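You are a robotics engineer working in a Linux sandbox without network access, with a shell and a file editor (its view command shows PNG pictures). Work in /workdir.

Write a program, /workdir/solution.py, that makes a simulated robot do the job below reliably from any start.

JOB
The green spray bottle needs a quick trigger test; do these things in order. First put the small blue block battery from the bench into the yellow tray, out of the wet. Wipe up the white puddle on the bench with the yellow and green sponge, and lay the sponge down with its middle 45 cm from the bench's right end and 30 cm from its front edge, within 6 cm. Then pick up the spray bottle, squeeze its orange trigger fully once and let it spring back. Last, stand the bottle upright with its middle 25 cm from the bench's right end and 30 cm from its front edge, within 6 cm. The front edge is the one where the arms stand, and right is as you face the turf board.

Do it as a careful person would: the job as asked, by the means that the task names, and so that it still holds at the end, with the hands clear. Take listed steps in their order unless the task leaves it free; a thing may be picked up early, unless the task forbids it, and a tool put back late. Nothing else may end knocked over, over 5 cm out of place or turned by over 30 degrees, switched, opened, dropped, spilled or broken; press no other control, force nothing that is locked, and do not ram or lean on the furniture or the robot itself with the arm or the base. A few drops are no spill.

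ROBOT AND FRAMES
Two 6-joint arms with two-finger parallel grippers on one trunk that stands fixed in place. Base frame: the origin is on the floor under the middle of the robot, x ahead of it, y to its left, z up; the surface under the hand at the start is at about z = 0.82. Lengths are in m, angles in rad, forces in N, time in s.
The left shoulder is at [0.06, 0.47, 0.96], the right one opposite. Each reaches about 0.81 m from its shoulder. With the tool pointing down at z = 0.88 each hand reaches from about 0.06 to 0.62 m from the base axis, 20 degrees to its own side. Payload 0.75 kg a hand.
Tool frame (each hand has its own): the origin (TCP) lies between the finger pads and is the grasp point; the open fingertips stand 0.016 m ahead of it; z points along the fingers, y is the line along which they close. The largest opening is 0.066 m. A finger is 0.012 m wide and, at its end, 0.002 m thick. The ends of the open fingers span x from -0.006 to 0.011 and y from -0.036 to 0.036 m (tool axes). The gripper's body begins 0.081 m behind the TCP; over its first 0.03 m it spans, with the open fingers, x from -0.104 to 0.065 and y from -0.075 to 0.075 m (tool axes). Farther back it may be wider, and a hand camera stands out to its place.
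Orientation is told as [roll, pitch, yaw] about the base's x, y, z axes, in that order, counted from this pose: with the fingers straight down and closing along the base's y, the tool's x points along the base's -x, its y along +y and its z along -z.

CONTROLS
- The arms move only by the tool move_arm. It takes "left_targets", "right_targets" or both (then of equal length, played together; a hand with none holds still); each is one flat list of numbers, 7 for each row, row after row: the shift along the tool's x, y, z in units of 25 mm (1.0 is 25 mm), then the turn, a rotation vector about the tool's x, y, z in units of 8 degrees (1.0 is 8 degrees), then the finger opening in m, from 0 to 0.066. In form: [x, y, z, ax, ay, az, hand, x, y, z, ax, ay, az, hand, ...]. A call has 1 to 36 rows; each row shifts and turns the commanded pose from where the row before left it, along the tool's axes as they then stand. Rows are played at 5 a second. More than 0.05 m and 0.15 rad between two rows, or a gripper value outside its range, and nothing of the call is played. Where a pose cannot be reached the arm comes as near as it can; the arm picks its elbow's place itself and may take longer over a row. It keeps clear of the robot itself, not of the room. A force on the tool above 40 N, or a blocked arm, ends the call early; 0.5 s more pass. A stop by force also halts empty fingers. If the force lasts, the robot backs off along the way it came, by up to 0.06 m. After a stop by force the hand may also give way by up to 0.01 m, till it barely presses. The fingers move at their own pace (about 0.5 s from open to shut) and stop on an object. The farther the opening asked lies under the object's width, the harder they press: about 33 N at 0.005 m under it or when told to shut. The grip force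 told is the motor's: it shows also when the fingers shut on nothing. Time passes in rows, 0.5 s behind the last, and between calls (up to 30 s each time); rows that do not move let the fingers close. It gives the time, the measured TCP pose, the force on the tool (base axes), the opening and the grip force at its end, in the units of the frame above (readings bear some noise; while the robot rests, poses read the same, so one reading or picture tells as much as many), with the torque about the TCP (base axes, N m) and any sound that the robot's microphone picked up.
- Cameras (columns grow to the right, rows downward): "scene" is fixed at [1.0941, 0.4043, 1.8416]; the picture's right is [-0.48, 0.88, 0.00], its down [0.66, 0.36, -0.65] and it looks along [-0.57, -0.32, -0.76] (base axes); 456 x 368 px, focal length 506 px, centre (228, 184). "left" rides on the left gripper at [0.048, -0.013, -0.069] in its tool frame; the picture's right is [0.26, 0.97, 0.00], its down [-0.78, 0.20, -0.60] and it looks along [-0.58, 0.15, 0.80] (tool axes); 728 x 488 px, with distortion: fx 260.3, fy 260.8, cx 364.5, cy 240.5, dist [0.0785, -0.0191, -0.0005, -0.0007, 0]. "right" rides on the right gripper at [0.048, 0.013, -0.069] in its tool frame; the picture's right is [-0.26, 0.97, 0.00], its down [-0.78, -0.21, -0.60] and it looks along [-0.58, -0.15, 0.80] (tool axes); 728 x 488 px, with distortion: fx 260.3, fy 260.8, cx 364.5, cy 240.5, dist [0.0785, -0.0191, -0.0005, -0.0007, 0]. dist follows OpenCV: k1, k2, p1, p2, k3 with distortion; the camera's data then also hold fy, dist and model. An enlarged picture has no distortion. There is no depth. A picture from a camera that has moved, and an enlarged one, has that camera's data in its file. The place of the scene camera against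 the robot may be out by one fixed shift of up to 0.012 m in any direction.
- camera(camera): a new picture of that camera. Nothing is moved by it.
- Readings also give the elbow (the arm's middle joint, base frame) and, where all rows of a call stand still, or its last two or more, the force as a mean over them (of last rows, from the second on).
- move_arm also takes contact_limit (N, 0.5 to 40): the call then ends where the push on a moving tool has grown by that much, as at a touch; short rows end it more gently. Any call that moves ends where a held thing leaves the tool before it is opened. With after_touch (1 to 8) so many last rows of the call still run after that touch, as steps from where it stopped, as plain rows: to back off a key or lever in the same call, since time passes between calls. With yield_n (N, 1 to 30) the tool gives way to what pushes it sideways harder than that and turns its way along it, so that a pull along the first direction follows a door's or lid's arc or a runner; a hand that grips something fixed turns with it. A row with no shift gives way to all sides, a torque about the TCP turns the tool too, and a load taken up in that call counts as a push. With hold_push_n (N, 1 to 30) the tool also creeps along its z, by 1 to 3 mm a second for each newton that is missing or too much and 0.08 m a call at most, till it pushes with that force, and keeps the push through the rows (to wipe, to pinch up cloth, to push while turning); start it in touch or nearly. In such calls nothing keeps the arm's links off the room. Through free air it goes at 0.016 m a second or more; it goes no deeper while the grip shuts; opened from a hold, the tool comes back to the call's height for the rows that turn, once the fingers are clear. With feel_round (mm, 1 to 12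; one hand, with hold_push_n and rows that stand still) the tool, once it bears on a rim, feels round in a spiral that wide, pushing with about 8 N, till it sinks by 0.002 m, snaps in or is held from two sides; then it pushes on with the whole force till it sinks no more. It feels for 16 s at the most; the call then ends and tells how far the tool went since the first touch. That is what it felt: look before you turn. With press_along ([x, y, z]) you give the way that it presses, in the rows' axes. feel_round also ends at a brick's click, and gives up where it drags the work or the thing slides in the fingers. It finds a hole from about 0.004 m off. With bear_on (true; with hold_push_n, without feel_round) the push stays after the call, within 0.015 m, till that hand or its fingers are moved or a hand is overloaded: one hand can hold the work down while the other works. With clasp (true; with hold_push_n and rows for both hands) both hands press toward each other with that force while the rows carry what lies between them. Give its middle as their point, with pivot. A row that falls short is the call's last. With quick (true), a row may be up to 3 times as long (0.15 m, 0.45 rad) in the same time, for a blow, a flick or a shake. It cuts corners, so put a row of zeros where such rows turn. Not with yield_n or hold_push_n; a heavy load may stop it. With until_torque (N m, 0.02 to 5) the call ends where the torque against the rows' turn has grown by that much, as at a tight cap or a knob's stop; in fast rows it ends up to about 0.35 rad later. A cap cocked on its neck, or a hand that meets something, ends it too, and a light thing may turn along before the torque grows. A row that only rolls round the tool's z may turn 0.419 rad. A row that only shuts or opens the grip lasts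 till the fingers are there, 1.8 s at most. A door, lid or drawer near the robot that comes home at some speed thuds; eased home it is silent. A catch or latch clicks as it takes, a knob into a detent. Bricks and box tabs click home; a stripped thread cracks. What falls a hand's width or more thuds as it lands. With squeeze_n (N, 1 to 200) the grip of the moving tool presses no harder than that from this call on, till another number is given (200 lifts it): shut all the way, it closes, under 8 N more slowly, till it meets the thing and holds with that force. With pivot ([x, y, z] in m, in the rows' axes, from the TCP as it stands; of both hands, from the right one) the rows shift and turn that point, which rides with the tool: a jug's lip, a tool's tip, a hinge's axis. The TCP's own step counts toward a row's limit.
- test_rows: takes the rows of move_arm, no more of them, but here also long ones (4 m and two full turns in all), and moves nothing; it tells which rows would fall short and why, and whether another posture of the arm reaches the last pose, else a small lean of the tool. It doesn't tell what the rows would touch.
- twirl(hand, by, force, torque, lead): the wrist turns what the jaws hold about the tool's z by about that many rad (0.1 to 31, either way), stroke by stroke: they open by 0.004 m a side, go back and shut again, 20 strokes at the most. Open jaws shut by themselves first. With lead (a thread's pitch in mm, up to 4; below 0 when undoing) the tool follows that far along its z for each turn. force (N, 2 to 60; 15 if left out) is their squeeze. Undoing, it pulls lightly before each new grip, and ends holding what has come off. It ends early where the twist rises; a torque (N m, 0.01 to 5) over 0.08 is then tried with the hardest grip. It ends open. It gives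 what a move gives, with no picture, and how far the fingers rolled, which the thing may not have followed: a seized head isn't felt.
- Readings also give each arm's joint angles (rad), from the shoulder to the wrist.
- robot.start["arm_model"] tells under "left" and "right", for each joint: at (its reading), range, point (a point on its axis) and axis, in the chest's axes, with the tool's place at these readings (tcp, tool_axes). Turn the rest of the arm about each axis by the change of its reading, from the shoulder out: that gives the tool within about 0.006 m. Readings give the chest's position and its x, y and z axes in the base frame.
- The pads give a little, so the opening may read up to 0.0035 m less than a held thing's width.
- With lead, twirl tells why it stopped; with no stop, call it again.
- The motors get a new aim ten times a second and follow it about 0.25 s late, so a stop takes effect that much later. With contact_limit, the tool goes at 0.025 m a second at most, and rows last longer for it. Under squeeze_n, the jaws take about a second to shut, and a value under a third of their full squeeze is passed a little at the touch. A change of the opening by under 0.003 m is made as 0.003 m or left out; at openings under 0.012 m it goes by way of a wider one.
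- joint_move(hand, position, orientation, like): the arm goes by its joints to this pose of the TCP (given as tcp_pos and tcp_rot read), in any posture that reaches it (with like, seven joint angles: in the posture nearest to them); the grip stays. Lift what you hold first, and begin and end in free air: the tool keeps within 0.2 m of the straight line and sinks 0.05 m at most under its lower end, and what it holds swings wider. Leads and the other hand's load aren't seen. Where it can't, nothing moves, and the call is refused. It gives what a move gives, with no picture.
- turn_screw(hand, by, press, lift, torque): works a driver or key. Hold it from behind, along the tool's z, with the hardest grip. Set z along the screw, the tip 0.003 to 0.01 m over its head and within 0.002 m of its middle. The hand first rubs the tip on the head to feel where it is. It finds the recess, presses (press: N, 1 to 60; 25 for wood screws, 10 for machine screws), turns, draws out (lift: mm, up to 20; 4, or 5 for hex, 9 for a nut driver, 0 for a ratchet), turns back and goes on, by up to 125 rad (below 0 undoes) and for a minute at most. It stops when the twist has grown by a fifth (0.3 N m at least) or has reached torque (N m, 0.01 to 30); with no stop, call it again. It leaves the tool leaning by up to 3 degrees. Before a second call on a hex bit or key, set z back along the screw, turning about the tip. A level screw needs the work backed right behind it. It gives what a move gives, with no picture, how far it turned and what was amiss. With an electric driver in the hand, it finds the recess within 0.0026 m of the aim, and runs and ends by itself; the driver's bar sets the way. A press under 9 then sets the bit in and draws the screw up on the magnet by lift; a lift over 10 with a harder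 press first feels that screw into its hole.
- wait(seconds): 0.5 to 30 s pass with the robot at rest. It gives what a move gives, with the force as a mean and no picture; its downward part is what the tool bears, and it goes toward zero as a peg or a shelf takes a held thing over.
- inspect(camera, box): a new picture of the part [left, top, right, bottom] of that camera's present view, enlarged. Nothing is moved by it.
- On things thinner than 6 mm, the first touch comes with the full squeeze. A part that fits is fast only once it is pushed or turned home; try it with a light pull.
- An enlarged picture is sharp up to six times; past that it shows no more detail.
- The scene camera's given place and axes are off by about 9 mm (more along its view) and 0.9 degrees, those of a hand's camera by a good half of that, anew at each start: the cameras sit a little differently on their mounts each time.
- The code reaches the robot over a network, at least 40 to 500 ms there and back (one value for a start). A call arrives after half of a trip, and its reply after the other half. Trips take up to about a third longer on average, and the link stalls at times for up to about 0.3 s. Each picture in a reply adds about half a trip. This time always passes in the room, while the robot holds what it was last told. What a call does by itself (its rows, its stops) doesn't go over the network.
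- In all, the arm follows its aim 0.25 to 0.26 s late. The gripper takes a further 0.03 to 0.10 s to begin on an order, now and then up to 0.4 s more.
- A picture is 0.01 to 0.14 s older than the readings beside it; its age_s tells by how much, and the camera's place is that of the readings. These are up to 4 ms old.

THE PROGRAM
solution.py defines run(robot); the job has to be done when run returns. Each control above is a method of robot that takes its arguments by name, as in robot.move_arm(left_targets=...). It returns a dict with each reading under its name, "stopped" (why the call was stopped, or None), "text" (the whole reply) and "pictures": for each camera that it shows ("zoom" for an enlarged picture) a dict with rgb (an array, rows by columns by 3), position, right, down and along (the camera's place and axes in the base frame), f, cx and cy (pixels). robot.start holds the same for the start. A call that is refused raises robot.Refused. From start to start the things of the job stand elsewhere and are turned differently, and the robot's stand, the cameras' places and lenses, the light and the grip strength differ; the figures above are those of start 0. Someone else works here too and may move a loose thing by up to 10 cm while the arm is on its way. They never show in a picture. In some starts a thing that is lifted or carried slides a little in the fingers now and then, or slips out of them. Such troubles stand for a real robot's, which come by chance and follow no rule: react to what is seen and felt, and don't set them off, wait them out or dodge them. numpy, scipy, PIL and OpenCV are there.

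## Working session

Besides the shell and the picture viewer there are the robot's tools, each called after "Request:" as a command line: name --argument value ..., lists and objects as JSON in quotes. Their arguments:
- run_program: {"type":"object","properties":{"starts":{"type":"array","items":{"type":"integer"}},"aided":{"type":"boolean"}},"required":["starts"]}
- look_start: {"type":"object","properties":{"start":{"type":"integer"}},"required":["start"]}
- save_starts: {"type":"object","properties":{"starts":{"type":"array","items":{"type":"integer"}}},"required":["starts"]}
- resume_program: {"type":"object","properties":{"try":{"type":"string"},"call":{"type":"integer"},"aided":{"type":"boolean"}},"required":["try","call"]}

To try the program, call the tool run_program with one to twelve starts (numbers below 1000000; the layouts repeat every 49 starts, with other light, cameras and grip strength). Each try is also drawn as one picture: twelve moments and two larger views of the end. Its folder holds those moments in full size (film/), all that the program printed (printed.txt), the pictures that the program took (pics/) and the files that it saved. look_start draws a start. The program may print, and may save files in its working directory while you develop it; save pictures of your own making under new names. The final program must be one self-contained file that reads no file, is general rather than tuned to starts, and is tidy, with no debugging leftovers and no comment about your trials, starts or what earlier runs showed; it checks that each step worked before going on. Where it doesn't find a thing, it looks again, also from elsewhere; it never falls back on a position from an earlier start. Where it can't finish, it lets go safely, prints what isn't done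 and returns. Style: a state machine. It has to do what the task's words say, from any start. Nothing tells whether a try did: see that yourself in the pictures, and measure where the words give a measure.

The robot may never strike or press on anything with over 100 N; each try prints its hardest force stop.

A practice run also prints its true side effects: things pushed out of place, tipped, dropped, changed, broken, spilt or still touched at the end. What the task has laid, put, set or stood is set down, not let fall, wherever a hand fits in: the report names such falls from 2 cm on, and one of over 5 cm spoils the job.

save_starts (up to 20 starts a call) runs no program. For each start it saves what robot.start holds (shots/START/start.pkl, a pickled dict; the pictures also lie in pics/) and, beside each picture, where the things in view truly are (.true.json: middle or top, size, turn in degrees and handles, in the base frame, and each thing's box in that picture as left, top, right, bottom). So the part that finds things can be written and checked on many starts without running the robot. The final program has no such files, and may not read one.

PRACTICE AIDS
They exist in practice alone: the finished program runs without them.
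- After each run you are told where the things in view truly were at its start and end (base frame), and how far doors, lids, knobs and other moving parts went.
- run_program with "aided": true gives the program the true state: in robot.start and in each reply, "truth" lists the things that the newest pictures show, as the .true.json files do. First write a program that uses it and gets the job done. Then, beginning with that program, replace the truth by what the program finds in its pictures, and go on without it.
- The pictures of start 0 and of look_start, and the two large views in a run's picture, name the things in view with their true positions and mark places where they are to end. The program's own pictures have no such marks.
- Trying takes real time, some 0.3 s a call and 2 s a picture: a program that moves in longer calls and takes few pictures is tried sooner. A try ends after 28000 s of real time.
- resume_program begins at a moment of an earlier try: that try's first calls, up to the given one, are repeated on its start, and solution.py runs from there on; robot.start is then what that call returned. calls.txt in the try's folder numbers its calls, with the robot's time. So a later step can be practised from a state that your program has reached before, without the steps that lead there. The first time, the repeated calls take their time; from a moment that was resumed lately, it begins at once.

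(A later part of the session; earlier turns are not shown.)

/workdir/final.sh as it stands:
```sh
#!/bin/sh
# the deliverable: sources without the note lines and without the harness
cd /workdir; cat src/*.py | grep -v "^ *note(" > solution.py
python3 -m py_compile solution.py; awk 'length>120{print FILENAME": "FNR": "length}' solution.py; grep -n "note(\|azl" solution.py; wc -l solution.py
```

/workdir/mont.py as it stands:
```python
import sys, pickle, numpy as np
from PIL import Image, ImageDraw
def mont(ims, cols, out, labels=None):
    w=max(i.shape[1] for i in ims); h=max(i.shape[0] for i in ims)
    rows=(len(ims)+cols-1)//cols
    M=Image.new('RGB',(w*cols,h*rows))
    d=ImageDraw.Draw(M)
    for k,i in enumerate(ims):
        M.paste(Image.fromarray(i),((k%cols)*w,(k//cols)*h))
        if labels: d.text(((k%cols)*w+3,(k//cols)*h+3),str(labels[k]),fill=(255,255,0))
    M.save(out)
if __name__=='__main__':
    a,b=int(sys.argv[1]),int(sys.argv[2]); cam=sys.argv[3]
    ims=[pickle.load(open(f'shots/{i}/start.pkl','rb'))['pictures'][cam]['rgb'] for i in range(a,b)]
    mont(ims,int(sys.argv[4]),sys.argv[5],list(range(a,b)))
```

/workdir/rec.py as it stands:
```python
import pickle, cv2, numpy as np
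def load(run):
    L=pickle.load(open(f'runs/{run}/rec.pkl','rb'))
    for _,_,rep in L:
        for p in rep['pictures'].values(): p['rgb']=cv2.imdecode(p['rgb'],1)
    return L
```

```bash
cd /workdir && cp old/solution_046.py solution.py; for r in runs/053_*; do echo == $r; grep -E "holder pushed|click|pinch look|SETBACK" $r/log.txt | cut -c1-150; done
```

```text
== runs/053_start302
pinch look 0.784 [-19.7   1.   13.2] [ 1.6  3.  -3.6]
pinch look 0.772 [3.5 0.4 0.3] [-0.133  0.267 -0.146]
pinch look 0.668 [1.5 1.6 0.4] [ 0.062  0.016 -0.366]
pinch look 0.655 [-6.6 -0.8  0.4] [ 0.159 -0.083 -0.087]
holder pushed [ 10.1 -10.9   0.1]
pinch look 0.675 [17.   2.2 -1.7] [-0.133  0.193 -0.463]
holder pushed [ 0.1  0.6 -0.7]
  #131 222.1 l 3  [0.3706, -0.1123, 1.0477] F [3.9, -18.3, -0.5] w 0.043 32.1 ['heard: click']
== runs/053_start309
pinch look 0.764 [16.1 12.2 15.3] [ 2.6 -1.2  1.1]
pinch look 0.731 [-2.2 -2.5  1.3] [ 0.4 -0.   2.1]
pinch look 0.735 [-1.6 -0.3 -0.6] [0.524 0.244 0.776]
pinch look 0.631 [-8.4 -3.6 -0. ] [0.041 0.011 0.555]
holder pushed [ 10.  -11.2   0.8]
pinch look 0.566 [15.9  3.5  0.6] [-1.8 -0.1 -0.7]
holder pushed [0.1 0.1 1.4]
  #131 222.3 l 3  [0.3898, -0.105, 1.0516] F [-5.0, -1.8, -4.9] w 0.029 31.7 ['heard: click']
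SETBACK squeeze_trigger the trigger has not gone home
pinch look 0.755 [18.4  6.6  2.1] [ 1.9 -0.4  1.2]
pinch look 0.728 [-3.3 -0.7  1.7] [ 0.139 -0.045  0.78 ]
pinch look 0.706 [-1.4  0.   0.8] [0.564 0.198 0.909]
pinch look 0.668 [-0.9 -0.4  1.7] [0.5 0.2 1.1]
holder pushed [-0.2 -0.1  2. ]
  #186 308.5 l 3  [0.3879, -0.1062, 1.0381] F [6.6, -15.6, -2.5] w 0.043 32.9 ['heard: click']
== runs/053_start311
pinch look 0.761 [47.7  4.1 13.3] [-0.9 -2.2  3. ]
pinch look 0.786 [-5.  -2.5  1.7] [0.  0.5 1.7]
pinch look 0.685 [-2.4  1.4  0.5] [-0.048  0.503  0.51 ]
pinch look 0.693 [-9.6  0.3 -0.1] [ 0.053  0.096 -0.805]
holder pushed [ 8.5 -9.9 -0.7]
pinch look 0.651 [17.5 -0.7 -0.2] [-1.6 -0.2 -0.6]
holder pushed [ 1.4 -0.7 -0.9]
  #161 277.7 l 3  [0.3947, -0.1476, 1.0479] F [5.3, -22.5, -0.1] w 0.046 29.9 ['heard: click']
```

```bash
cd /workdir && grep -n "" runs/053_start309/log.txt | sed -n '/#121 /,/#143 /p' | cut -c1-150; python3 - <<'EOF'
import sys; sys.path.insert(0,'/workdir')
from rec import load
from mont import mont
import cv2, numpy as np
L=load('053_start309')
ims=[];names=[]
for i in range(112,142):
    if L[i][0]=='camera':
        for k,p in L[i][2]['pictures'].items():
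            ims.append(cv2.resize(np.ascontiguousarray(p['rgb']),None,fx=.65,fy=.65,interpolation=cv2.INTER_AREA)); names.append(f'{i} {k}')
mont(ims,3,'v/z.png',names); print(names)
EOF
```

```text
184:  #121 206.5 l 4  [0.3705, -0.0774, 1.0513] F [10.1, -14.0, -5.2] w 0.066 0.1 
185:  #122 207.8 l 3  [0.3704, -0.0753, 1.0469] F [0.5, -1.9, 5.9] w 0.066 0.0 
186:  #123 209.9 l 7  [0.3862, -0.0994, 1.0451] F [-12.2, 25.2, 0.5] w 0.066 0.4 
187:holder pushed [ 10.  -11.2   0.8]
188:  #124 211.6 l 5  [0.3674, -0.0796, 1.0541] F [8.2, -15.4, -4.3] w 0.066 0.0 
189:  #125 camera {'camera': 'left'}
190:pinch look 0.566 [15.9  3.5  0.6] [-1.8 -0.1 -0.7]
191:  #126 214.1 l 7  [0.386, -0.0737, 1.0469] F [-8.9, 11.6, 3.0] w 0.066 0.0 
192:  #127 216.2 l 7  [0.3943, -0.1017, 1.0446] F [-8.8, 14.7, 0.4] w 0.066 0.3 
193:holder pushed [0.1 0.1 1.4]
194:  #128 217.6 l 4  [0.3956, -0.1027, 1.0462] F [0.5, -2.7, -10.8] w 0.066 0.4 
195:  #129 219.1 l 4  [0.3952, -0.1006, 1.0463] F [8.1, -17.3, -8.9] w 0.066 0.1 
196:  #130 220.8 l 4  [0.3962, -0.101, 1.0491] F [-3.5, 0.4, -10.3] w 0.066 0.9 
197:  #131 222.3 l 3  [0.3898, -0.105, 1.0516] F [-5.0, -1.8, -4.9] w 0.029 31.7 ['heard: click']
198:SETBACK squeeze_trigger the trigger has not gone home
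199:  #132 223.8 l 3  [0.4014, -0.0988, 1.0539] F [-1.4, -2.1, -10.2] w 0.066 0.0 
200:  #133 225.9 l 7  [0.39, -0.0469, 1.0709] F [10.8, -14.7, -4.4] w 0.066 0.1 
201:  #134 227.4 l 4  [0.3449, 0.0237, 1.0387] F [6.9, -12.8, -5.4] w 0.066 0.0 
202:  #135 230.8 l 0 {'hand': 'left', 'position': [0.26954899891272205, 0.3991426188222375, 1.1197666930800443], 'like': [0.911, 0.15, 0.0, 2.115, -0.
203:  #136 233.0 r 7  [0.3581, -0.1152, 1.0572] F [1.7, 1.2, 2.0] w 0.024 33.2 
204:  #137 camera {'camera': 'right'}
205:in hand bottle 0.745 [ 0.856  0.132 -0.109] [-0.   9.3 -0.2]
206:  #138 235.1 r 5  [0.3583, -0.1139, 1.0448] F [-11.0, -15.0, -12.7] w 0.024 33.2 
207:  #139 236.6 r 4  [0.3611, -0.1145, 1.0349] F [1.0, 3.0, 3.8] w 0.024 33.4 
208:  #140 237.9 r 3  [0.3605, -0.1142, 1.0284] F [1.4, 1.0, 2.7] w 0.024 33.7 
209:  #141 239.4 r 4  [0.3605, -0.1135, 1.0232] F [2.1, 3.2, 6.4] w 0.024 32.4 
210:  #142 240.9 r 4  [0.3636, -0.1111, 1.0224] F [6.4, 11.3, 14.2] w 0.024 33.0 
211:  #143 241.8 r 1  [0.3635, -0.1111, 1.0224] F [1.4, -0.5, 0.5] w 0.024 32.5 
['114 left', '116 left', '118 left', '120 left', '125 left', '137 right']
```

View /workdir/v/z.png

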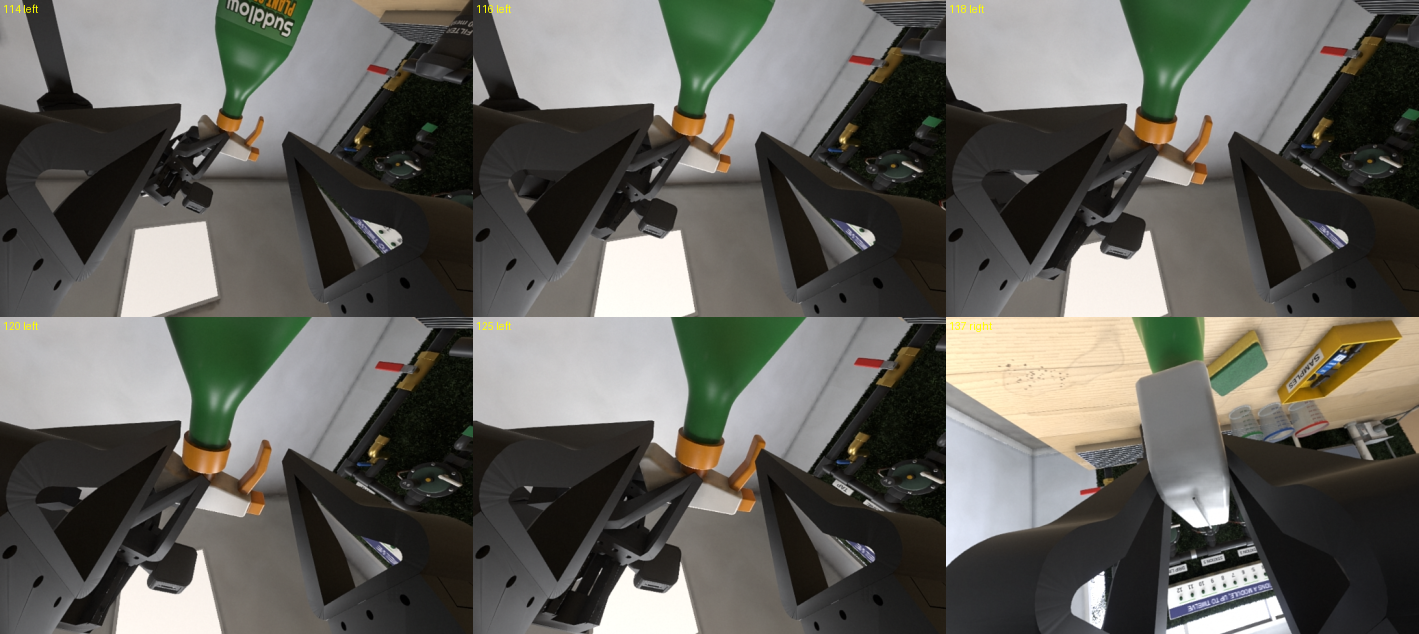

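```bash
cd /workdir && ./final.sh && python3 lint.py && md5sum solution.py && cp solution.py old/solution_054.py && rm -rf old/src_054 && cp -r src old/src_054 && sed -n '/def look_for_wet/,/def locate/p;/def reach_round_trigger/,/# -----/p;/def squeeze_trigger/,/def stand_bottle/p' solution.py
```

```text
2142 solution.py
undefined set()
c49b5884f65a2da6b20a581cbdbd29ea  solution.py
    def look_for_wet(self, hand):
        """The points that are wet. Glare on the wood looks the same, so of two looks the drier one counts."""
        views, found = [], []
        for far in (0.36, 0.25, 0.47):
            with suppress(Setback):
                views.append(self.look_at(hand, self.bench.wet.mean(axis=0), far))
                wet = self.bench.still_wet(views)
                if wet is not None:
                    views, found = [], found + [wet]
                    if len(found) == 2 or not len(wet):
                        break
        if not found:
            raise Setback("the puddle's place is not in sight")
        return min(found, key=len)

    def locate(self, hand, name, view=None):
    def reach_round_trigger(self, hand, bottle):
        """Brings the open jaws round the held bottle's neck and trigger, anew if a fingertip butts against them."""
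        hand.opening = OPEN
        hand.swing((bottle * PINCH).backed(0.14))
        for back, radius in [(0.14, 0.05), (0.08, 0.015), (0.048, 0.01)] + [(PINCH_START, 0.012)] * 4:
            hand.creep((bottle * PINCH_ENTRY).backed(back), 0.01)
            seen, share = fit_free(hand.look(), BOTTLE, bottle, (0.0, 0.0, 0.17), radius)
            if share < 0.5 or hand.linkage.slack(seen * PINCH) < -0.005:
                raise Setback('the bottle is not seen where it is held')
            bottle, holder = seen, hand.twin.pose
            if back == PINCH_START:
                hand.settle((bottle * PINCH_ENTRY).backed(back))
                hand.creep(bottle * PINCH_ENTRY, 0.006)
                if np.linalg.norm((hand.twin.pose.p - holder.p)[:2]) < 0.003:
                    hand.settle(bottle * PINCH, 0.003)
                    return
        raise Setback('the fingers do not get round the trigger')

    # ------------------------------------------------------------ states
    def squeeze_trigger(self):
        """The right hand holds the bottle up, and the left pinches its trigger against its neck."""
        holder, pincher = self.right, self.left
        choice = plan_squeeze(self.bench, holder, pincher, self.held.grip)
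        if choice is None:
            return self.put_bottle_aside
        self.park(pincher)
        self.go(holder, choice.result.raised(0.025 - SQUEEZE_LIFT) * self.held.grip)
        self.check_grip()
        holder.creep(choice.result * self.held.grip, 0.01)
        self.reach_round_trigger(pincher, holder.pose * self.held.grip.inverse())
        clicks = pincher.clicks
        with suppress(Setback):
            pincher.grip(0.0)
        # The trigger clicks before it is home, so the jaws have to be still on it, not on the bare neck.
        if not 0.038 < pincher.width < (0.06 if pincher.clicks > clicks else 0.0475):
            raise Setback('the trigger has not gone home')
        self.done.add(SQUEEZE)
        self.withdraw(pincher)
        return self.choose

    def stand_bottle(self):
```

Request:
run_program --starts '[312,313,314,315,316,317,318,319,320,321,322,323]'

```text
start 312: the program ran to its end; ended at 292 s after 165 calls; force stops 0; side effects: none; picture: runs/054_start312/film.png
truly, at the start (base frame, m): block battery middle [0.531, -0.01, 0.828], turned -83.0 degrees; samples tray middle [0.484, 0.313, 0.84], turned 149.0 degrees; sponge middle [0.299, 0.123, 0.836]; bench top top [0.565, 0.37, 0.82], turned -90.0 degrees; small spray bottle trigger middle [0.258, -0.108, 1.0], turned to -0.0 degrees (shut 0.0, open 20.0); small spray bottle middle [0.249, -0.138, 0.932], turned -107.0 degrees; filter head middle [0.683, -0.13, 0.917], turned -90.0 degrees; sprinkler cap with the brown nozzle middle [0.688, -0.035, 0.946], turned -90.0 degrees; barbed end stop middle [0.435, 0.308, 0.831], turned 139.0 degrees; sprinkler riser with the brown nozzle middle [0.688, -0.035, 0.9], slid to -0.0 (shut 0.0, open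 0.08); barbed joiner middle [0.493, 0.27, 0.831], turned 157.0 degrees; filter bowl middle [0.683, -0.13, 0.861], turned -90.0 degrees; tall pop-up sprinkler middle [0.688, -0.035, 0.88], turned -90.0 degrees; sprinkler cap with the green nozzle middle [0.693, 0.035, 0.911], turned -90.0 degrees; barbed tee middle [0.472, 0.347, 0.831], turned 149.0 degrees; sprinkler riser with the green nozzle middle [0.693, 0.035, 0.882], slid to -0.0 (shut 0.0, open 0.045)
truly, at the end (base frame, m): block battery middle [0.501, 0.309, 0.831], turned -30.0 degrees; samples tray middle [0.485, 0.313, 0.84], turned 148.0 degrees; sponge middle [0.51, 0.063, 0.836]; bench top top [0.565, 0.37, 0.82], turned -90.0 degrees; small spray bottle trigger middle [0.524, -0.137, 1.0], turned to -0.0 degrees (shut 0.0, open 20.0); small spray bottle middle [0.498, -0.152, 0.932], turned -151.0 degrees; pipe offcut middle [0.363, 0.45, 0.828], turned -90.0 degrees; barbed end stop middle [0.437, 0.308, 0.831], turned 138.0 degrees; barbed tee middle [0.473, 0.347, 0.831], turned 148.0 degrees; measuring jug middle [0.31, 0.685, 0.892], turned -90.0 degrees; barbed joiner middle [0.494, 0.27, 0.831], turned 156.0 degrees; barbed elbow middle [0.53, 0.314, 0.831], turned 145.0 degrees
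truly, parts that move: small spray bottle trigger turns from 0 (shut) to 20 (open) degrees: -0 at the start, -0 to 20 on the way, -0 at the end; sprinkler riser with the brown nozzle slides from 0 (shut) to 80 (open) mm: -0 at the start, -0 to -0 on the way, -0 at the end; sprinkler riser with the green nozzle slides from 0 (shut) to 45 (open) mm: -0 at the start, -0 to -0 on the way, -0 at the end; blue tap lever turns from 0 (shut) to 90 (open) degrees: 0 at the start, 0 to 0 on the way, 0 at the end

start 313: the program ran to its end; ended at 274 s after 159 calls; force stops 0; side effects: none; picture: runs/054_start313/film.png
truly, at the start (base frame, m): block battery middle [0.612, 0.096, 0.828], turned -100.0 degrees; samples tray middle [0.544, 0.301, 0.84], turned -157.0 degrees; sponge middle [0.352, 0.251, 0.836]; bench top top [0.615, 0.37, 0.82], turned -90.0 degrees; small spray bottle trigger middle [0.316, -0.164, 1.0], turned to -0.0 degrees (shut 0.0, open 20.0); small spray bottle middle [0.334, -0.188, 0.932], turned -53.0 degrees; barbed end stop middle [0.52, 0.259, 0.831], turned -167.0 degrees; barbed tee middle [0.509, 0.311, 0.831], turned -157.0 degrees; barbed joiner middle [0.584, 0.283, 0.831], turned -149.0 degrees; barbed elbow middle [0.57, 0.337, 0.831], turned -157.0 degrees; pipe offcut middle [0.409, 0.45, 0.828], turned -90.0 degrees; catch cup middle [0.724, 0.14, 0.868], turned -90.0 degrees; catch cup middle [0.734, 0.24, 0.868], turned -90.0 degrees; sprinkler cap with the brown nozzle middle [0.734, -0.035, 0.946], turned -90.0 degrees; filter head middle [0.729, -0.13, 0.917], turned -90.0 degrees; catch cup middle [0.729, 0.34, 0.868], turned -90.0 degrees
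truly, at the end (base frame, m): block battery middle [0.568, 0.31, 0.831], turned -96.0 degrees; samples tray middle [0.546, 0.301, 0.84], turned -157.0 degrees; sponge middle [0.549, 0.051, 0.836]; bench top top [0.615, 0.37, 0.82], turned -90.0 degrees; small spray bottle trigger middle [0.565, -0.142, 1.0], turned to -0.0 degrees (shut 0.0, open 20.0); small spray bottle middle [0.538, -0.157, 0.932], turned -150.0 degrees; pipe offcut middle [0.409, 0.45, 0.828], turned -90.0 degrees; barbed tee middle [0.511, 0.311, 0.831], turned -157.0 degrees; barbed end stop middle [0.522, 0.258, 0.831], turned -167.0 degrees; barbed elbow middle [0.572, 0.338, 0.831], turned -157.0 degrees; barbed joiner middle [0.586, 0.283, 0.831], turned -149.0 degrees
truly, parts that move: small spray bottle trigger turns from 0 (shut) to 20 (open) degrees: -0 at the start, -0 to 20 on the way, -0 at the end; sprinkler riser with the brown nozzle slides from 0 (shut) to 80 (open) mm: -0 at the start, -0 to -0 on the way, -0 at the end; sprinkler riser with the green nozzle slides from 0 (shut) to 45 (open) mm: -0 at the start, -0 to -0 on the way, -0 at the end; drip line bleed lever turns from 0 (shut) to 90 (open) degrees: 0 at the start, 0 to 0 on the way, 0 at the end; blue tap lever turns from 0 (shut) to 90 (open) degrees: 0 at the start, 0 to 0 on the way, 0 at the end

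start 314: the program ran to its end; ended at 327 s after 185 calls; force stops 0; side effects: none; picture: runs/054_start314/film.png
truly, at the start (base frame, m): block battery middle [0.582, -0.057, 0.828], turned 158.0 degrees; samples tray middle [0.58, 0.247, 0.84], turned -3.0 degrees; sponge middle [0.444, 0.091, 0.836]; bench top top [0.615, 0.27, 0.82], turned -90.0 degrees; small spray bottle trigger middle [0.273, -0.305, 1.0], turned to -0.0 degrees (shut 0.0, open 20.0); small spray bottle middle [0.278, -0.274, 0.932], turned 81.0 degrees; barbed elbow middle [0.541, 0.226, 0.831], turned -3.0 degrees; pipe offcut middle [0.419, 0.35, 0.828], turned -90.0 degrees; barbed joiner middle [0.552, 0.28, 0.831], turned 5.0 degrees; barbed tee middle [0.607, 0.223, 0.831], turned -3.0 degrees; filter head middle [0.739, -0.23, 0.917], turned -90.0 degrees; sprinkler cap with the brown nozzle middle [0.744, -0.135, 0.946], turned -90.0 degrees; barbed end stop middle [0.62, 0.274, 0.831], turned -13.0 degrees; sprinkler riser with the brown nozzle middle [0.744, -0.135, 0.9], slid to -0.0 (shut 0.0, open 0.08); filter bowl middle [0.739, -0.23, 0.861], turned -90.0 degrees; tall pop-up sprinkler middle [0.744, -0.135, 0.88], turned -90.0 degrees
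truly, at the end (base frame, m): block battery middle [0.582, 0.247, 0.831], turned -106.0 degrees; samples tray middle [0.583, 0.246, 0.84], turned -3.0 degrees; sponge middle [0.526, -0.036, 0.836]; bench top top [0.615, 0.27, 0.82], turned -90.0 degrees; small spray bottle trigger middle [0.567, -0.237, 1.0], turned to -0.0 degrees (shut 0.0, open 20.0); small spray bottle middle [0.54, -0.252, 0.932], turned -149.0 degrees; measuring jug middle [0.36, 0.585, 0.892], turned -90.0 degrees; pipe offcut middle [0.419, 0.35, 0.828], turned -90.0 degrees; barbed joiner middle [0.555, 0.28, 0.831], turned 5.0 degrees; barbed elbow middle [0.544, 0.225, 0.831], turned -3.0 degrees; insulating tape middle [0.545, 0.585, 0.829], turned -90.0 degrees
truly, parts that move: small spray bottle trigger turns from 0 (shut) to 20 (open) degrees: -0 at the start, -0 to 20 on the way, -0 at the end; sprinkler riser with the brown nozzle slides from 0 (shut) to 80 (open) mm: -0 at the start, -0 to -0 on the way, -0 at the end; sprinkler riser with the green nozzle slides from 0 (shut) to 45 (open) mm: -0 at the start, -0 to -0 on the way, -0 at the end; blue tap lever turns from 0 (shut) to 90 (open) degrees: 0 at the start, 0 to 0 on the way, 0 at the end

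start 315: the program ran to its end; ended at 290 s after 191 calls; force stops 0; side effects: none; picture: runs/054_start315/film.png
truly, at the start (base frame, m): block battery middle [0.618, 0.178, 0.828], turned 91.0 degrees; samples tray middle [0.643, 0.385, 0.84], turned 80.0 degrees; sponge middle [0.365, 0.175, 0.836]; bench top top [0.665, 0.42, 0.82], turned -90.0 degrees; small spray bottle trigger middle [0.439, -0.12, 1.0], turned to -0.0 degrees (shut 0.0, open 20.0); small spray bottle middle [0.408, -0.115, 0.932], turned 172.0 degrees; barbed joiner middle [0.606, 0.361, 0.831], turned 88.0 degrees; pipe offcut middle [0.466, 0.5, 0.828], turned -90.0 degrees; barbed end stop middle [0.621, 0.428, 0.831], turned 70.0 degrees; barbed elbow middle [0.659, 0.344, 0.831], turned 80.0 degrees; barbed tee middle [0.671, 0.408, 0.831], turned 80.0 degrees
truly, at the end (base frame, m): block battery middle [0.642, 0.378, 0.831], turned 96.0 degrees; samples tray middle [0.646, 0.385, 0.84], turned 80.0 degrees; sponge middle [0.6, 0.102, 0.836]; bench top top [0.665, 0.42, 0.82], turned -90.0 degrees; small spray bottle trigger middle [0.609, -0.105, 1.0], turned to -0.0 degrees (shut 0.0, open 20.0); small spray bottle middle [0.582, -0.12, 0.932], turned -150.0 degrees; pipe offcut middle [0.466, 0.5, 0.828], turned -90.0 degrees; barbed joiner middle [0.609, 0.36, 0.831], turned 90.0 degrees
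truly, parts that move: small spray bottle trigger turns from 0 (shut) to 20 (open) degrees: -0 at the start, -0 to 20 on the way, -0 at the end; sprinkler riser with the green nozzle slides from 0 (shut) to 45 (open) mm: -0 at the start, -0 to -0 on the way, -0 at the end; sprinkler riser with the brown nozzle slides from 0 (shut) to 80 (open) mm: -0 at the start, -0 to -0 on the way, -0 at the end; drip line bleed lever turns from 0 (shut) to 90 (open) degrees: 0 at the start, 0 to 0 on the way, 0 at the end; blue tap lever turns from 0 (shut) to 90 (open) degrees: 0 at the start, 0 to 0 on the way, 0 at the end

start 316: the program ran to its end; ended at 263 s after 161 calls; force stops 0; side effects: none; picture: runs/054_start316/film.png
truly, at the start (base frame, m): block battery middle [0.512, 0.001, 0.828], turned -127.0 degrees; samples tray middle [0.515, 0.258, 0.84], turned 11.0 degrees; sponge middle [0.288, 0.143, 0.836]; bench top top [0.615, 0.32, 0.82], turned -90.0 degrees; small spray bottle trigger middle [0.286, -0.293, 1.0], turned to -0.0 degrees (shut 0.0, open 20.0); small spray bottle middle [0.317, -0.289, 0.932], turned 7.0 degrees; barbed elbow middle [0.482, 0.228, 0.831], turned 11.0 degrees; barbed joiner middle [0.48, 0.284, 0.831], turned 19.0 degrees; barbed tee middle [0.547, 0.241, 0.831], turned 11.0 degrees; filter head middle [0.7, -0.18, 0.917], turned -90.0 degrees; sprinkler cap with the brown nozzle middle [0.705, -0.085, 0.946], turned -90.0 degrees; pipe offcut middle [0.38, 0.4, 0.828], turned -90.0 degrees; barbed end stop middle [0.548, 0.294, 0.831], turned 1.0 degrees; sprinkler riser with the brown nozzle middle [0.705, -0.085, 0.9], slid to -0.0 (shut 0.0, open 0.08); filter bowl middle [0.7, -0.18,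 0.861], turned -90.0 degrees; tall pop-up sprinkler middle [0.705, -0.085, 0.88], turned -90.0 degrees
truly, at the end (base frame, m): block battery middle [0.513, 0.254, 0.831], turned -79.0 degrees; samples tray middle [0.515, 0.258, 0.84], turned 11.0 degrees; sponge middle [0.54, -0.004, 0.836]; bench top top [0.615, 0.32, 0.82], turned -90.0 degrees; small spray bottle trigger middle [0.558, -0.195, 1.0], turned to -0.0 degrees (shut 0.0, open 20.0); small spray bottle middle [0.532, -0.21, 0.932], turned -150.0 degrees; pipe offcut middle [0.38, 0.4, 0.828], turned -90.0 degrees; measuring jug middle [0.36, 0.635, 0.892], turned -90.0 degrees; barbed joiner middle [0.48, 0.284, 0.831], turned 19.0 degrees; barbed elbow middle [0.482, 0.228, 0.831], turned 11.0 degrees; barbed end stop middle [0.548, 0.294, 0.831], turned 1.0 degrees; barbed tee middle [0.547, 0.241, 0.831], turned 10.0 degrees
truly, parts that move: small spray bottle trigger turns from 0 (shut) to 20 (open) degrees: -0 at the start, -0 to 20 on the way, -0 at the end; sprinkler riser with the brown nozzle slides from 0 (shut) to 80 (open) mm: -0 at the start, -0 to -0 on the way, -0 at the end; sprinkler riser with the green nozzle slides from 0 (shut) to 45 (open) mm: -0 at the start, -0 to -0 on the way, -0 at the end

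start 317: the program ran to its end; ended at 333 s after 213 calls; force stops 0; side effects: none; picture: runs/054_start317/film.png
truly, at the start (base frame, m): block battery middle [0.632, 0.101, 0.828], turned -90.0 degrees; samples tray middle [0.585, 0.38, 0.84], turned -126.0 degrees; sponge middle [0.371, 0.319, 0.836]; bench top top [0.615, 0.42, 0.82], turned -90.0 degrees; small spray bottle trigger middle [0.279, -0.082, 1.0], turned to -0.0 degrees (shut 0.0, open 20.0); small spray bottle middle [0.281, -0.052, 0.932], turned 85.0 degrees; barbed tee middle [0.55, 0.37, 0.831], turned -126.0 degrees; barbed end stop middle [0.586, 0.331, 0.831], turned -136.0 degrees; pipe offcut middle [0.417, 0.5, 0.828], turned -90.0 degrees
truly, at the end (base frame, m): block battery middle [0.592, 0.39, 0.831], turned -124.0 degrees; samples tray middle [0.586, 0.38, 0.84], turned -125.0 degrees; sponge middle [0.539, 0.1, 0.836]; bench top top [0.615, 0.42, 0.82], turned -90.0 degrees; small spray bottle trigger middle [0.567, -0.078, 1.0], turned to -0.0 degrees (shut 0.0, open 20.0); small spray bottle middle [0.545, -0.099, 0.932], turned -135.0 degrees; pipe offcut middle [0.417, 0.5, 0.828], turned -90.0 degrees; barbed tee middle [0.551, 0.37, 0.831], turned -125.0 degrees; measuring jug middle [0.36, 0.735, 0.892], turned -90.0 degrees; barbed elbow middle [0.589, 0.424, 0.831], turned -127.0 degrees; barbed end stop middle [0.588, 0.331, 0.831], turned -135.0 degrees
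truly, parts that move: small spray bottle trigger turns from 0 (shut) to 20 (open) degrees: -0 at the start, -0 to 20 on the way, -0 at the end; sprinkler riser with the green nozzle slides from 0 (shut) to 45 (open) mm: -0 at the start, -0 to -0 on the way, -0 at the end; sprinkler riser with the brown nozzle slides from 0 (shut) to 80 (open) mm: -0 at the start, -0 to -0 on the way, -0 at the end; station one bleed lever turns from 0 (shut) to 90 (open) degrees: 0 at the start, 0 to 0 on the way, 0 at the end; drip line bleed lever turns from 0 (shut) to 90 (open) degrees: 0 at the start, 0 to 0 on the way, 0 at the end; blue tap lever turns from 0 (shut) to 90 (open) degrees: 0 at the start, 0 to 0 on the way, 0 at the end
pick_sponge: a finger has come down on the sponge

start 318: the program ran to its end; ended at 315 s after 193 calls; force stops 0; side effects: none; picture: runs/054_start318/film.png
truly, at the start (base frame, m): block battery middle [0.543, -0.076, 0.828], turned 46.0 degrees; samples tray middle [0.549, 0.301, 0.84], turned -88.0 degrees; sponge middle [0.299, 0.154, 0.836]; bench top top [0.615, 0.32, 0.82], turned -90.0 degrees; small spray bottle trigger middle [0.479, -0.356, 1.0], turned to -0.0 degrees (shut 0.0, open 20.0); small spray bottle middle [0.459, -0.333, 0.932], turned 130.0 degrees; barbed tee middle [0.527, 0.272, 0.831], turned -88.0 degrees; barbed end stop middle [0.58, 0.263, 0.831], turned -98.0 degrees; pipe offcut middle [0.412, 0.4, 0.828], turned -90.0 degrees; barbed elbow middle [0.525, 0.338, 0.831], turned -88.0 degrees
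truly, at the end (base frame, m): block battery middle [0.55, 0.31, 0.831], turned 32.0 degrees; samples tray middle [0.549, 0.301, 0.84], turned -88.0 degrees; sponge middle [0.539, -0.007, 0.836]; bench top top [0.615, 0.32, 0.82], turned -90.0 degrees; small spray bottle trigger middle [0.574, -0.188, 1.0], turned to -0.0 degrees (shut 0.0, open 20.0); small spray bottle middle [0.547, -0.203, 0.932], turned -151.0 degrees; pipe offcut middle [0.412, 0.4, 0.828], turned -90.0 degrees; measuring jug middle [0.36, 0.635, 0.892], turned -90.0 degrees; barbed elbow middle [0.525, 0.338, 0.831], turned -88.0 degrees; barbed tee middle [0.527, 0.272, 0.831], turned -88.0 degrees; barbed joiner middle [0.58, 0.332, 0.831], turned -80.0 degrees; barbed end stop middle [0.579, 0.263, 0.831], turned -98.0 degrees
truly, parts that move: small spray bottle trigger turns from 0 (shut) to 20 (open) degrees: -0 at the start, -0 to 20 on the way, -0 at the end; sprinkler riser with the brown nozzle slides from 0 (shut) to 80 (open) mm: -0 at the start, -0 to -0 on the way, -0 at the end; sprinkler riser with the green nozzle slides from 0 (shut) to 45 (open) mm: -0 at the start, -0 to -0 on the way, -0 at the end
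pick_battery: the battery is not in sight

start 319: the program ran to its end; ended at 329 s after 162 calls; force stops 0; side effects: none; picture: runs/054_start319/film.png
truly, at the start (base frame, m): block battery middle [0.603, 0.104, 0.828], turned 29.0 degrees; samples tray middle [0.465, 0.214, 0.84], turned -103.0 degrees; sponge middle [0.299, 0.252, 0.836]; bench top top [0.565, 0.37, 0.82], turned -90.0 degrees; small spray bottle trigger middle [0.288, -0.125, 1.0], turned to -0.0 degrees (shut 0.0, open 20.0); small spray bottle middle [0.306, -0.15, 0.932], turned -55.0 degrees; barbed tee middle [0.436, 0.192, 0.831], turned -103.0 degrees; barbed elbow middle [0.452, 0.256, 0.831], turned -103.0 degrees; barbed end stop middle [0.485, 0.169, 0.831], turned -113.0 degrees; barbed joiner middle [0.503, 0.236, 0.831], turned -95.0 degrees; pipe offcut middle [0.367, 0.45, 0.828], turned -90.0 degrees; catch cup middle [0.682, 0.14, 0.868], turned -90.0 degrees; sprinkler cap with the green nozzle middle [0.697, 0.035, 0.911], turned -90.0 degrees; catch cup middle [0.692, 0.24, 0.868], turned -90.0 degrees
truly, at the end (base frame, m): block battery middle [0.467, 0.221, 0.831], turned 76.0 degrees; samples tray middle [0.467, 0.212, 0.84], turned -104.0 degrees; sponge middle [0.478, 0.015, 0.836]; bench top top [0.565, 0.37, 0.82], turned -90.0 degrees; small spray bottle trigger middle [0.517, -0.135, 1.0], turned to -0.0 degrees (shut 0.0, open 20.0); small spray bottle middle [0.49, -0.15, 0.932], turned -150.0 degrees; pipe offcut middle [0.367, 0.45, 0.828], turned -90.0 degrees; barbed elbow middle [0.453, 0.254, 0.831], turned -107.0 degrees; barbed tee middle [0.438, 0.191, 0.831], turned -98.0 degrees; barbed joiner middle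 [0.505, 0.234, 0.831], turned -96.0 degrees; barbed end stop middle [0.487, 0.167, 0.831], turned -114.0 degrees
truly, parts that move: small spray bottle trigger turns from 0 (shut) to 20 (open) degrees: -0 at the start, -0 to 20 on the way, -0 at the end; sprinkler riser with the brown nozzle slides from 0 (shut) to 80 (open) mm: -0 at the start, -0 to -0 on the way, -0 at the end; sprinkler riser with the green nozzle slides from 0 (shut) to 45 (open) mm: -0 at the start, -0 to -0 on the way, -0 at the end; blue tap lever turns from 0 (shut) to 90 (open) degrees: 0 at the start, 0 to 0 on the way, 0 at the end; red mains valve lever turns from 0 (shut) to 90 (open) degrees: -0 at the start, -0 to -0 on the way, -0 at the end; drip line bleed lever turns from 0 (shut) to 90 (open) degrees: 0 at the start, 0 to 0 on the way, 0 at the end

start 320: the program ran to its end; ended at 315 s after 166 calls; force stops 0; side effects: none; picture: runs/054_start320/film.png
truly, at the start (base frame, m): block battery middle [0.625, 0.099, 0.828], turned 84.0 degrees; samples tray middle [0.548, 0.254, 0.84], turned -156.0 degrees; sponge middle [0.373, 0.199, 0.836]; bench top top [0.615, 0.42, 0.82], turned -90.0 degrees; small spray bottle trigger middle [0.319, -0.264, 1.0], turned to -0.0 degrees (shut 0.0, open 20.0); small spray bottle middle [0.346, -0.249, 0.932], turned 30.0 degrees; measuring jug middle [0.36, 0.735, 0.892], turned -90.0 degrees; insulating tape middle [0.545, 0.735, 0.829], turned -90.0 degrees; pipe offcut middle [0.398, 0.5, 0.828], turned -90.0 degrees; cross screwdriver middle [0.545, 0.92, 0.835], turned -86.0 degrees; station module middle [0.656, 0.78, 0.837], turned -93.0 degrees; station module middle [0.668, 0.844, 0.837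], turned -76.0 degrees; station module middle [0.653, 0.91, 0.837], turned -96.0 degrees; filter head middle [0.718, -0.08, 0.917], turned -90.0 degrees
truly, at the end (base frame, m): block battery middle [0.552, 0.259, 0.831], turned 115.0 degrees; samples tray middle [0.55, 0.253, 0.84], turned -156.0 degrees; sponge middle [0.539, 0.099, 0.836]; bench top top [0.615, 0.42, 0.82], turned -90.0 degrees; small spray bottle trigger middle [0.488, -0.133, 1.0], turned to -0.0 degrees (shut 0.0, open 20.0); small spray bottle middle [0.514, -0.117, 0.932], turned 32.0 degrees; barbed tee middle [0.515, 0.263, 0.831], turned -153.0 degrees; barbed end stop middle [0.526, 0.211, 0.831], turned -166.0 degrees; barbed elbow middle [0.575, 0.29, 0.831], turned -156.0 degrees
truly, parts that move: small spray bottle trigger turns from 0 (shut) to 20 (open) degrees: -0 at the start, -0 to 20 on the way, -0 at the end; sprinkler riser with the brown nozzle slides from 0 (shut) to 80 (open) mm: -0 at the start, -0 to -0 on the way, -0 at the end; sprinkler riser with the green nozzle slides from 0 (shut) to 45 (open) mm: -0 at the start, -0 to -0 on the way, -0 at the end; blue tap lever turns from 0 (shut) to 90 (open) degrees: 0 at the start, 0 to 0 on the way, 0 at the end

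start 321: the program ran to its end; ended at 278 s after 160 calls; force stops 0; side effects: none; picture: runs/054_start321/film.png
truly, at the start (base frame, m): block battery middle [0.626, 0.046, 0.828], turned 25.0 degrees; samples tray middle [0.535, 0.225, 0.84], turned -95.0 degrees; sponge middle [0.282, 0.212, 0.836]; bench top top [0.615, 0.37, 0.82], turned -90.0 degrees; small spray bottle trigger middle [0.346, -0.211, 1.0], turned to -0.0 degrees (shut 0.0, open 20.0); small spray bottle middle [0.373, -0.226, 0.932], turned -29.0 degrees; barbed tee middle [0.51, 0.199, 0.831], turned -95.0 degrees; barbed elbow middle [0.516, 0.265, 0.831], turned -95.0 degrees; barbed end stop middle [0.561, 0.183, 0.831], turned -105.0 degrees; barbed joiner middle [0.57, 0.252, 0.831], turned -87.0 degrees; pipe offcut middle [0.407, 0.45, 0.828], turned -90.0 degrees; catch cup middle [0.722, 0.14, 0.868], turned -90.0 degrees; sprinkler cap with the green nozzle middle [0.737, 0.035, 0.911], turned -90.0 degrees; sprinkler cap with the brown nozzle middle [0.732, -0.035, 0.946], turned -90.0 degrees
truly, at the end (base frame, m): block battery middle [0.539, 0.23, 0.831], turned 83.0 degrees; samples tray middle [0.537, 0.224, 0.84], turned -95.0 degrees; sponge middle [0.532, 0.037, 0.836]; bench top top [0.615, 0.37, 0.82], turned -90.0 degrees; small spray bottle trigger middle [0.557, -0.151, 1.0], turned to -0.0 degrees (shut 0.0, open 20.0); small spray bottle middle [0.53, -0.166, 0.932], turned -151.0 degrees; pipe offcut middle [0.407, 0.45, 0.828], turned -90.0 degrees; barbed elbow middle [0.517, 0.263, 0.831], turned -95.0 degrees; barbed tee middle [0.511, 0.198, 0.831], turned -95.0 degrees; barbed joiner middle [0.571, 0.25, 0.831],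 turned -87.0 degrees
truly, parts that move: small spray bottle trigger turns from 0 (shut) to 20 (open) degrees: -0 at the start, -0 to 20 on the way, -0 at the end; sprinkler riser with the brown nozzle slides from 0 (shut) to 80 (open) mm: -0 at the start, -0 to -0 on the way, -0 at the end; sprinkler riser with the green nozzle slides from 0 (shut) to 45 (open) mm: -0 at the start, -0 to -0 on the way, -0 at the end; drip line bleed lever turns from 0 (shut) to 90 (open) degrees: 0 at the start, 0 to 0 on the way, 0 at the end; blue tap lever turns from 0 (shut) to 90 (open) degrees: 0 at the start, 0 to 0 on the way, 0 at the end

start 322: the program ran to its end; ended at 266 s after 163 calls; force stops 0; side effects: none; picture: runs/054_start322/film.png
truly, at the start (base frame, m): block battery middle [0.441, -0.065, 0.828], turned -173.0 degrees; samples tray middle [0.511, 0.261, 0.84], turned 130.0 degrees; sponge middle [0.315, 0.263, 0.836]; bench top top [0.565, 0.37, 0.82], turned -90.0 degrees; small spray bottle trigger middle [0.326, -0.145, 1.0], turned to -0.0 degrees (shut 0.0, open 20.0); small spray bottle middle [0.357, -0.14, 0.932], turned 8.0 degrees; barbed end stop middle [0.463, 0.272, 0.831], turned 120.0 degrees; barbed joiner middle [0.506, 0.217, 0.831], turned 138.0 degrees; barbed tee middle [0.511, 0.297, 0.831], turned 130.0 degrees; barbed elbow middle [0.553, 0.247, 0.831], turned 130.0 degrees; pipe offcut middle [0.354, 0.45, 0.828], turned -90.0 degrees; catch cup middle [0.669, 0.14, 0.868], turned -90.0 degrees; sprinkler cap with the green nozzle middle [0.684, 0.035, 0.911], turned -90.0 degrees; catch cup middle [0.679, 0.24, 0.868], turned -90.0 degrees; sprinkler riser with the green nozzle middle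 [0.684, 0.035, 0.882], slid to -0.0 (shut 0.0, open 0.045); sprinkler cap with the brown nozzle middle [0.679, -0.035, 0.946], turned -90.0 degrees
truly, at the end (base frame, m): block battery middle [0.518, 0.259, 0.831], turned -50.0 degrees; samples tray middle [0.512, 0.261, 0.84], turned 130.0 degrees; sponge middle [0.499, 0.047, 0.836]; bench top top [0.565, 0.37, 0.82], turned -90.0 degrees; small spray bottle trigger middle [0.457, -0.173, 1.0], turned to -0.0 degrees (shut 0.0, open 20.0); small spray bottle middle [0.483, -0.157, 0.932], turned 30.0 degrees; pipe offcut middle [0.354, 0.45, 0.828], turned -90.0 degrees; barbed end stop middle [0.464, 0.272, 0.831], turned 120.0 degrees; measuring jug middle [0.31, 0.685, 0.892], turned -90.0 degrees; barbed tee middle [0.511, 0.297, 0.831], turned 130.0 degrees; barbed joiner middle [0.506, 0.218, 0.831], turned 138.0 degrees; barbed elbow middle [0.553, 0.247, 0.831], turned 130.0 degrees
truly, parts that move: small spray bottle trigger turns from 0 (shut) to 20 (open) degrees: -0 at the start, -0 to 20 on the way, -0 at the end; sprinkler riser with the green nozzle slides from 0 (shut) to 45 (open) mm: -0 at the start, -0 to -0 on the way, -0 at the end; sprinkler riser with the brown nozzle slides from 0 (shut) to 80 (open) mm: -0 at the start, -0 to -0 on the way, -0 at the end; drip line bleed lever turns from 0 (shut) to 90 (open) degrees: 0 at the start, 0 to 0 on the way, 0 at the end; blue tap lever turns from 0 (shut) to 90 (open) degrees: 0 at the start, 0 to 0 on the way, 0 at the end; red mains valve lever turns from 0 (shut) to 90 (open) degrees: -0 at the start, -0 to -0 on the way, -0 at the end

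start 323: the program ran to its end; ended at 294 s after 173 calls; force stops 0; side effects: none; picture: runs/054_start323/film.png
truly, at the start (base frame, m): block battery middle [0.548, -0.049, 0.828], turned -39.0 degrees; samples tray middle [0.541, 0.364, 0.84], turned -74.0 degrees; sponge middle [0.465, 0.142, 0.836]; bench top top [0.615, 0.37, 0.82], turned -90.0 degrees; small spray bottle trigger middle [0.414, -0.151, 1.0], turned to -0.0 degrees (shut 0.0, open 20.0); small spray bottle middle [0.421, -0.121, 0.932], turned 76.0 degrees; barbed tee middle [0.526, 0.331, 0.831], turned -74.0 degrees; pipe offcut middle [0.405, 0.45, 0.828], turned -90.0 degrees; barbed elbow middle [0.509, 0.394, 0.831], turned -75.0 degrees
truly, at the end (base frame, m): block battery middle [0.538, 0.371, 0.831], turned 105.0 degrees; samples tray middle [0.542, 0.366, 0.84], turned -75.0 degrees; sponge middle [0.537, 0.048, 0.836]; bench top top [0.615, 0.37, 0.82], turned -90.0 degrees; small spray bottle middle [0.513, -0.17, 0.932], turned 31.0 degrees; pipe offcut middle [0.405, 0.45, 0.828], turned -90.0 degrees; barbed elbow middle [0.51, 0.395, 0.831], turned -75.0 degrees; measuring jug middle [0.36, 0.685, 0.892], turned -90.0 degrees; barbed tee middle [0.528, 0.331, 0.831], turned -75.0 degrees; barbed joiner middle [0.565, 0.402, 0.831], turned -67.0 degrees; barbed end stop middle [0.581, 0.335, 0.831], turned -85.0 degrees
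truly, parts that move: small spray bottle trigger turns from 0 (shut) to 20 (open) degrees: -0 at the start, -0 to 20 on the way, -0 at the end; sprinkler riser with the brown nozzle slides from 0 (shut) to 80 (open) mm: -0 at the start, -0 to -0 on the way, -0 at the end; sprinkler riser with the green nozzle slides from 0 (shut) to 45 (open) mm: -0 at the start, -0 to -0 on the way, -0 at the end; blue tap lever turns from 0 (shut) to 90 (open) degrees: 0 at the start, 0 to 0 on the way, 0 at the end; drip line bleed lever turns from 0 (shut) to 90 (open) degrees: 0 at the start, 0 to 0 on the way, 0 at the end
```

```bash
cd /workdir && python3 - <<'EOF'
import numpy as np,glob,cv2
from mont import mont
D={312:((.565,.37),(.51,.063),(.498,-.152)),313:((.615,.37),(.549,.051),(.538,-.157)),314:((.615,.27),(.526,-.036),(.54,-.252)),
315:((.665,.42),(.6,.102),(.582,-.12)),316:((.615,.32),(.54,-.004),(.532,-.21)),317:((.615,.42),(.539,.1),(.545,-.099)),
318:((.615,.32),(.539,-.007),(.547,-.203)),319:((.565,.37),(.478,.015),(.49,-.15)),320:((.615,.42),(.539,.099),(.514,-.117)),
321:((.615,.37),(.532,.037),(.53,-.166)),322:((.565,.37),(.499,.047),(.483,-.157)),323:((.615,.37),(.537,.048),(.513,-.17))}
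for k,(b,s,o) in D.items():
    c=np.array(b)-[.375,.77]
    print(k,'sponge %.1f cm  bottle %.1f cm'%(100*np.linalg.norm(c+[.3,.45]-s),100*np.linalg.norm(c+[.3,.25]-o)))
ims=[cv2.imread(sorted(glob.glob(f'runs/054_start{k}/film/*.png'))[-1])[...,::-1] for k in D]
print(ims[0].shape)
mont([np.ascontiguousarray(i) for i in ims],4,'v/z.png',[str(k) for k in D])
EOF
```

```text
312 sponge 2.4 cm  bottle 0.8 cm
313 sponge 0.9 cm  bottle 0.7 cm
314 sponge 2.0 cm  bottle 0.2 cm
315 sponge 1.0 cm  bottle 2.2 cm
316 sponge 0.4 cm  bottle 1.3 cm
317 sponge 0.1 cm  bottle 0.5 cm
318 sponge 0.7 cm  bottle 0.8 cm
319 sponge 3.7 cm  bottle 0.0 cm
320 sponge 0.1 cm  bottle 3.1 cm
321 sponge 1.5 cm  bottle 1.9 cm
322 sponge 0.9 cm  bottle 1.0 cm
323 sponge 0.4 cm  bottle 3.4 cm
(400, 640, 3)
```

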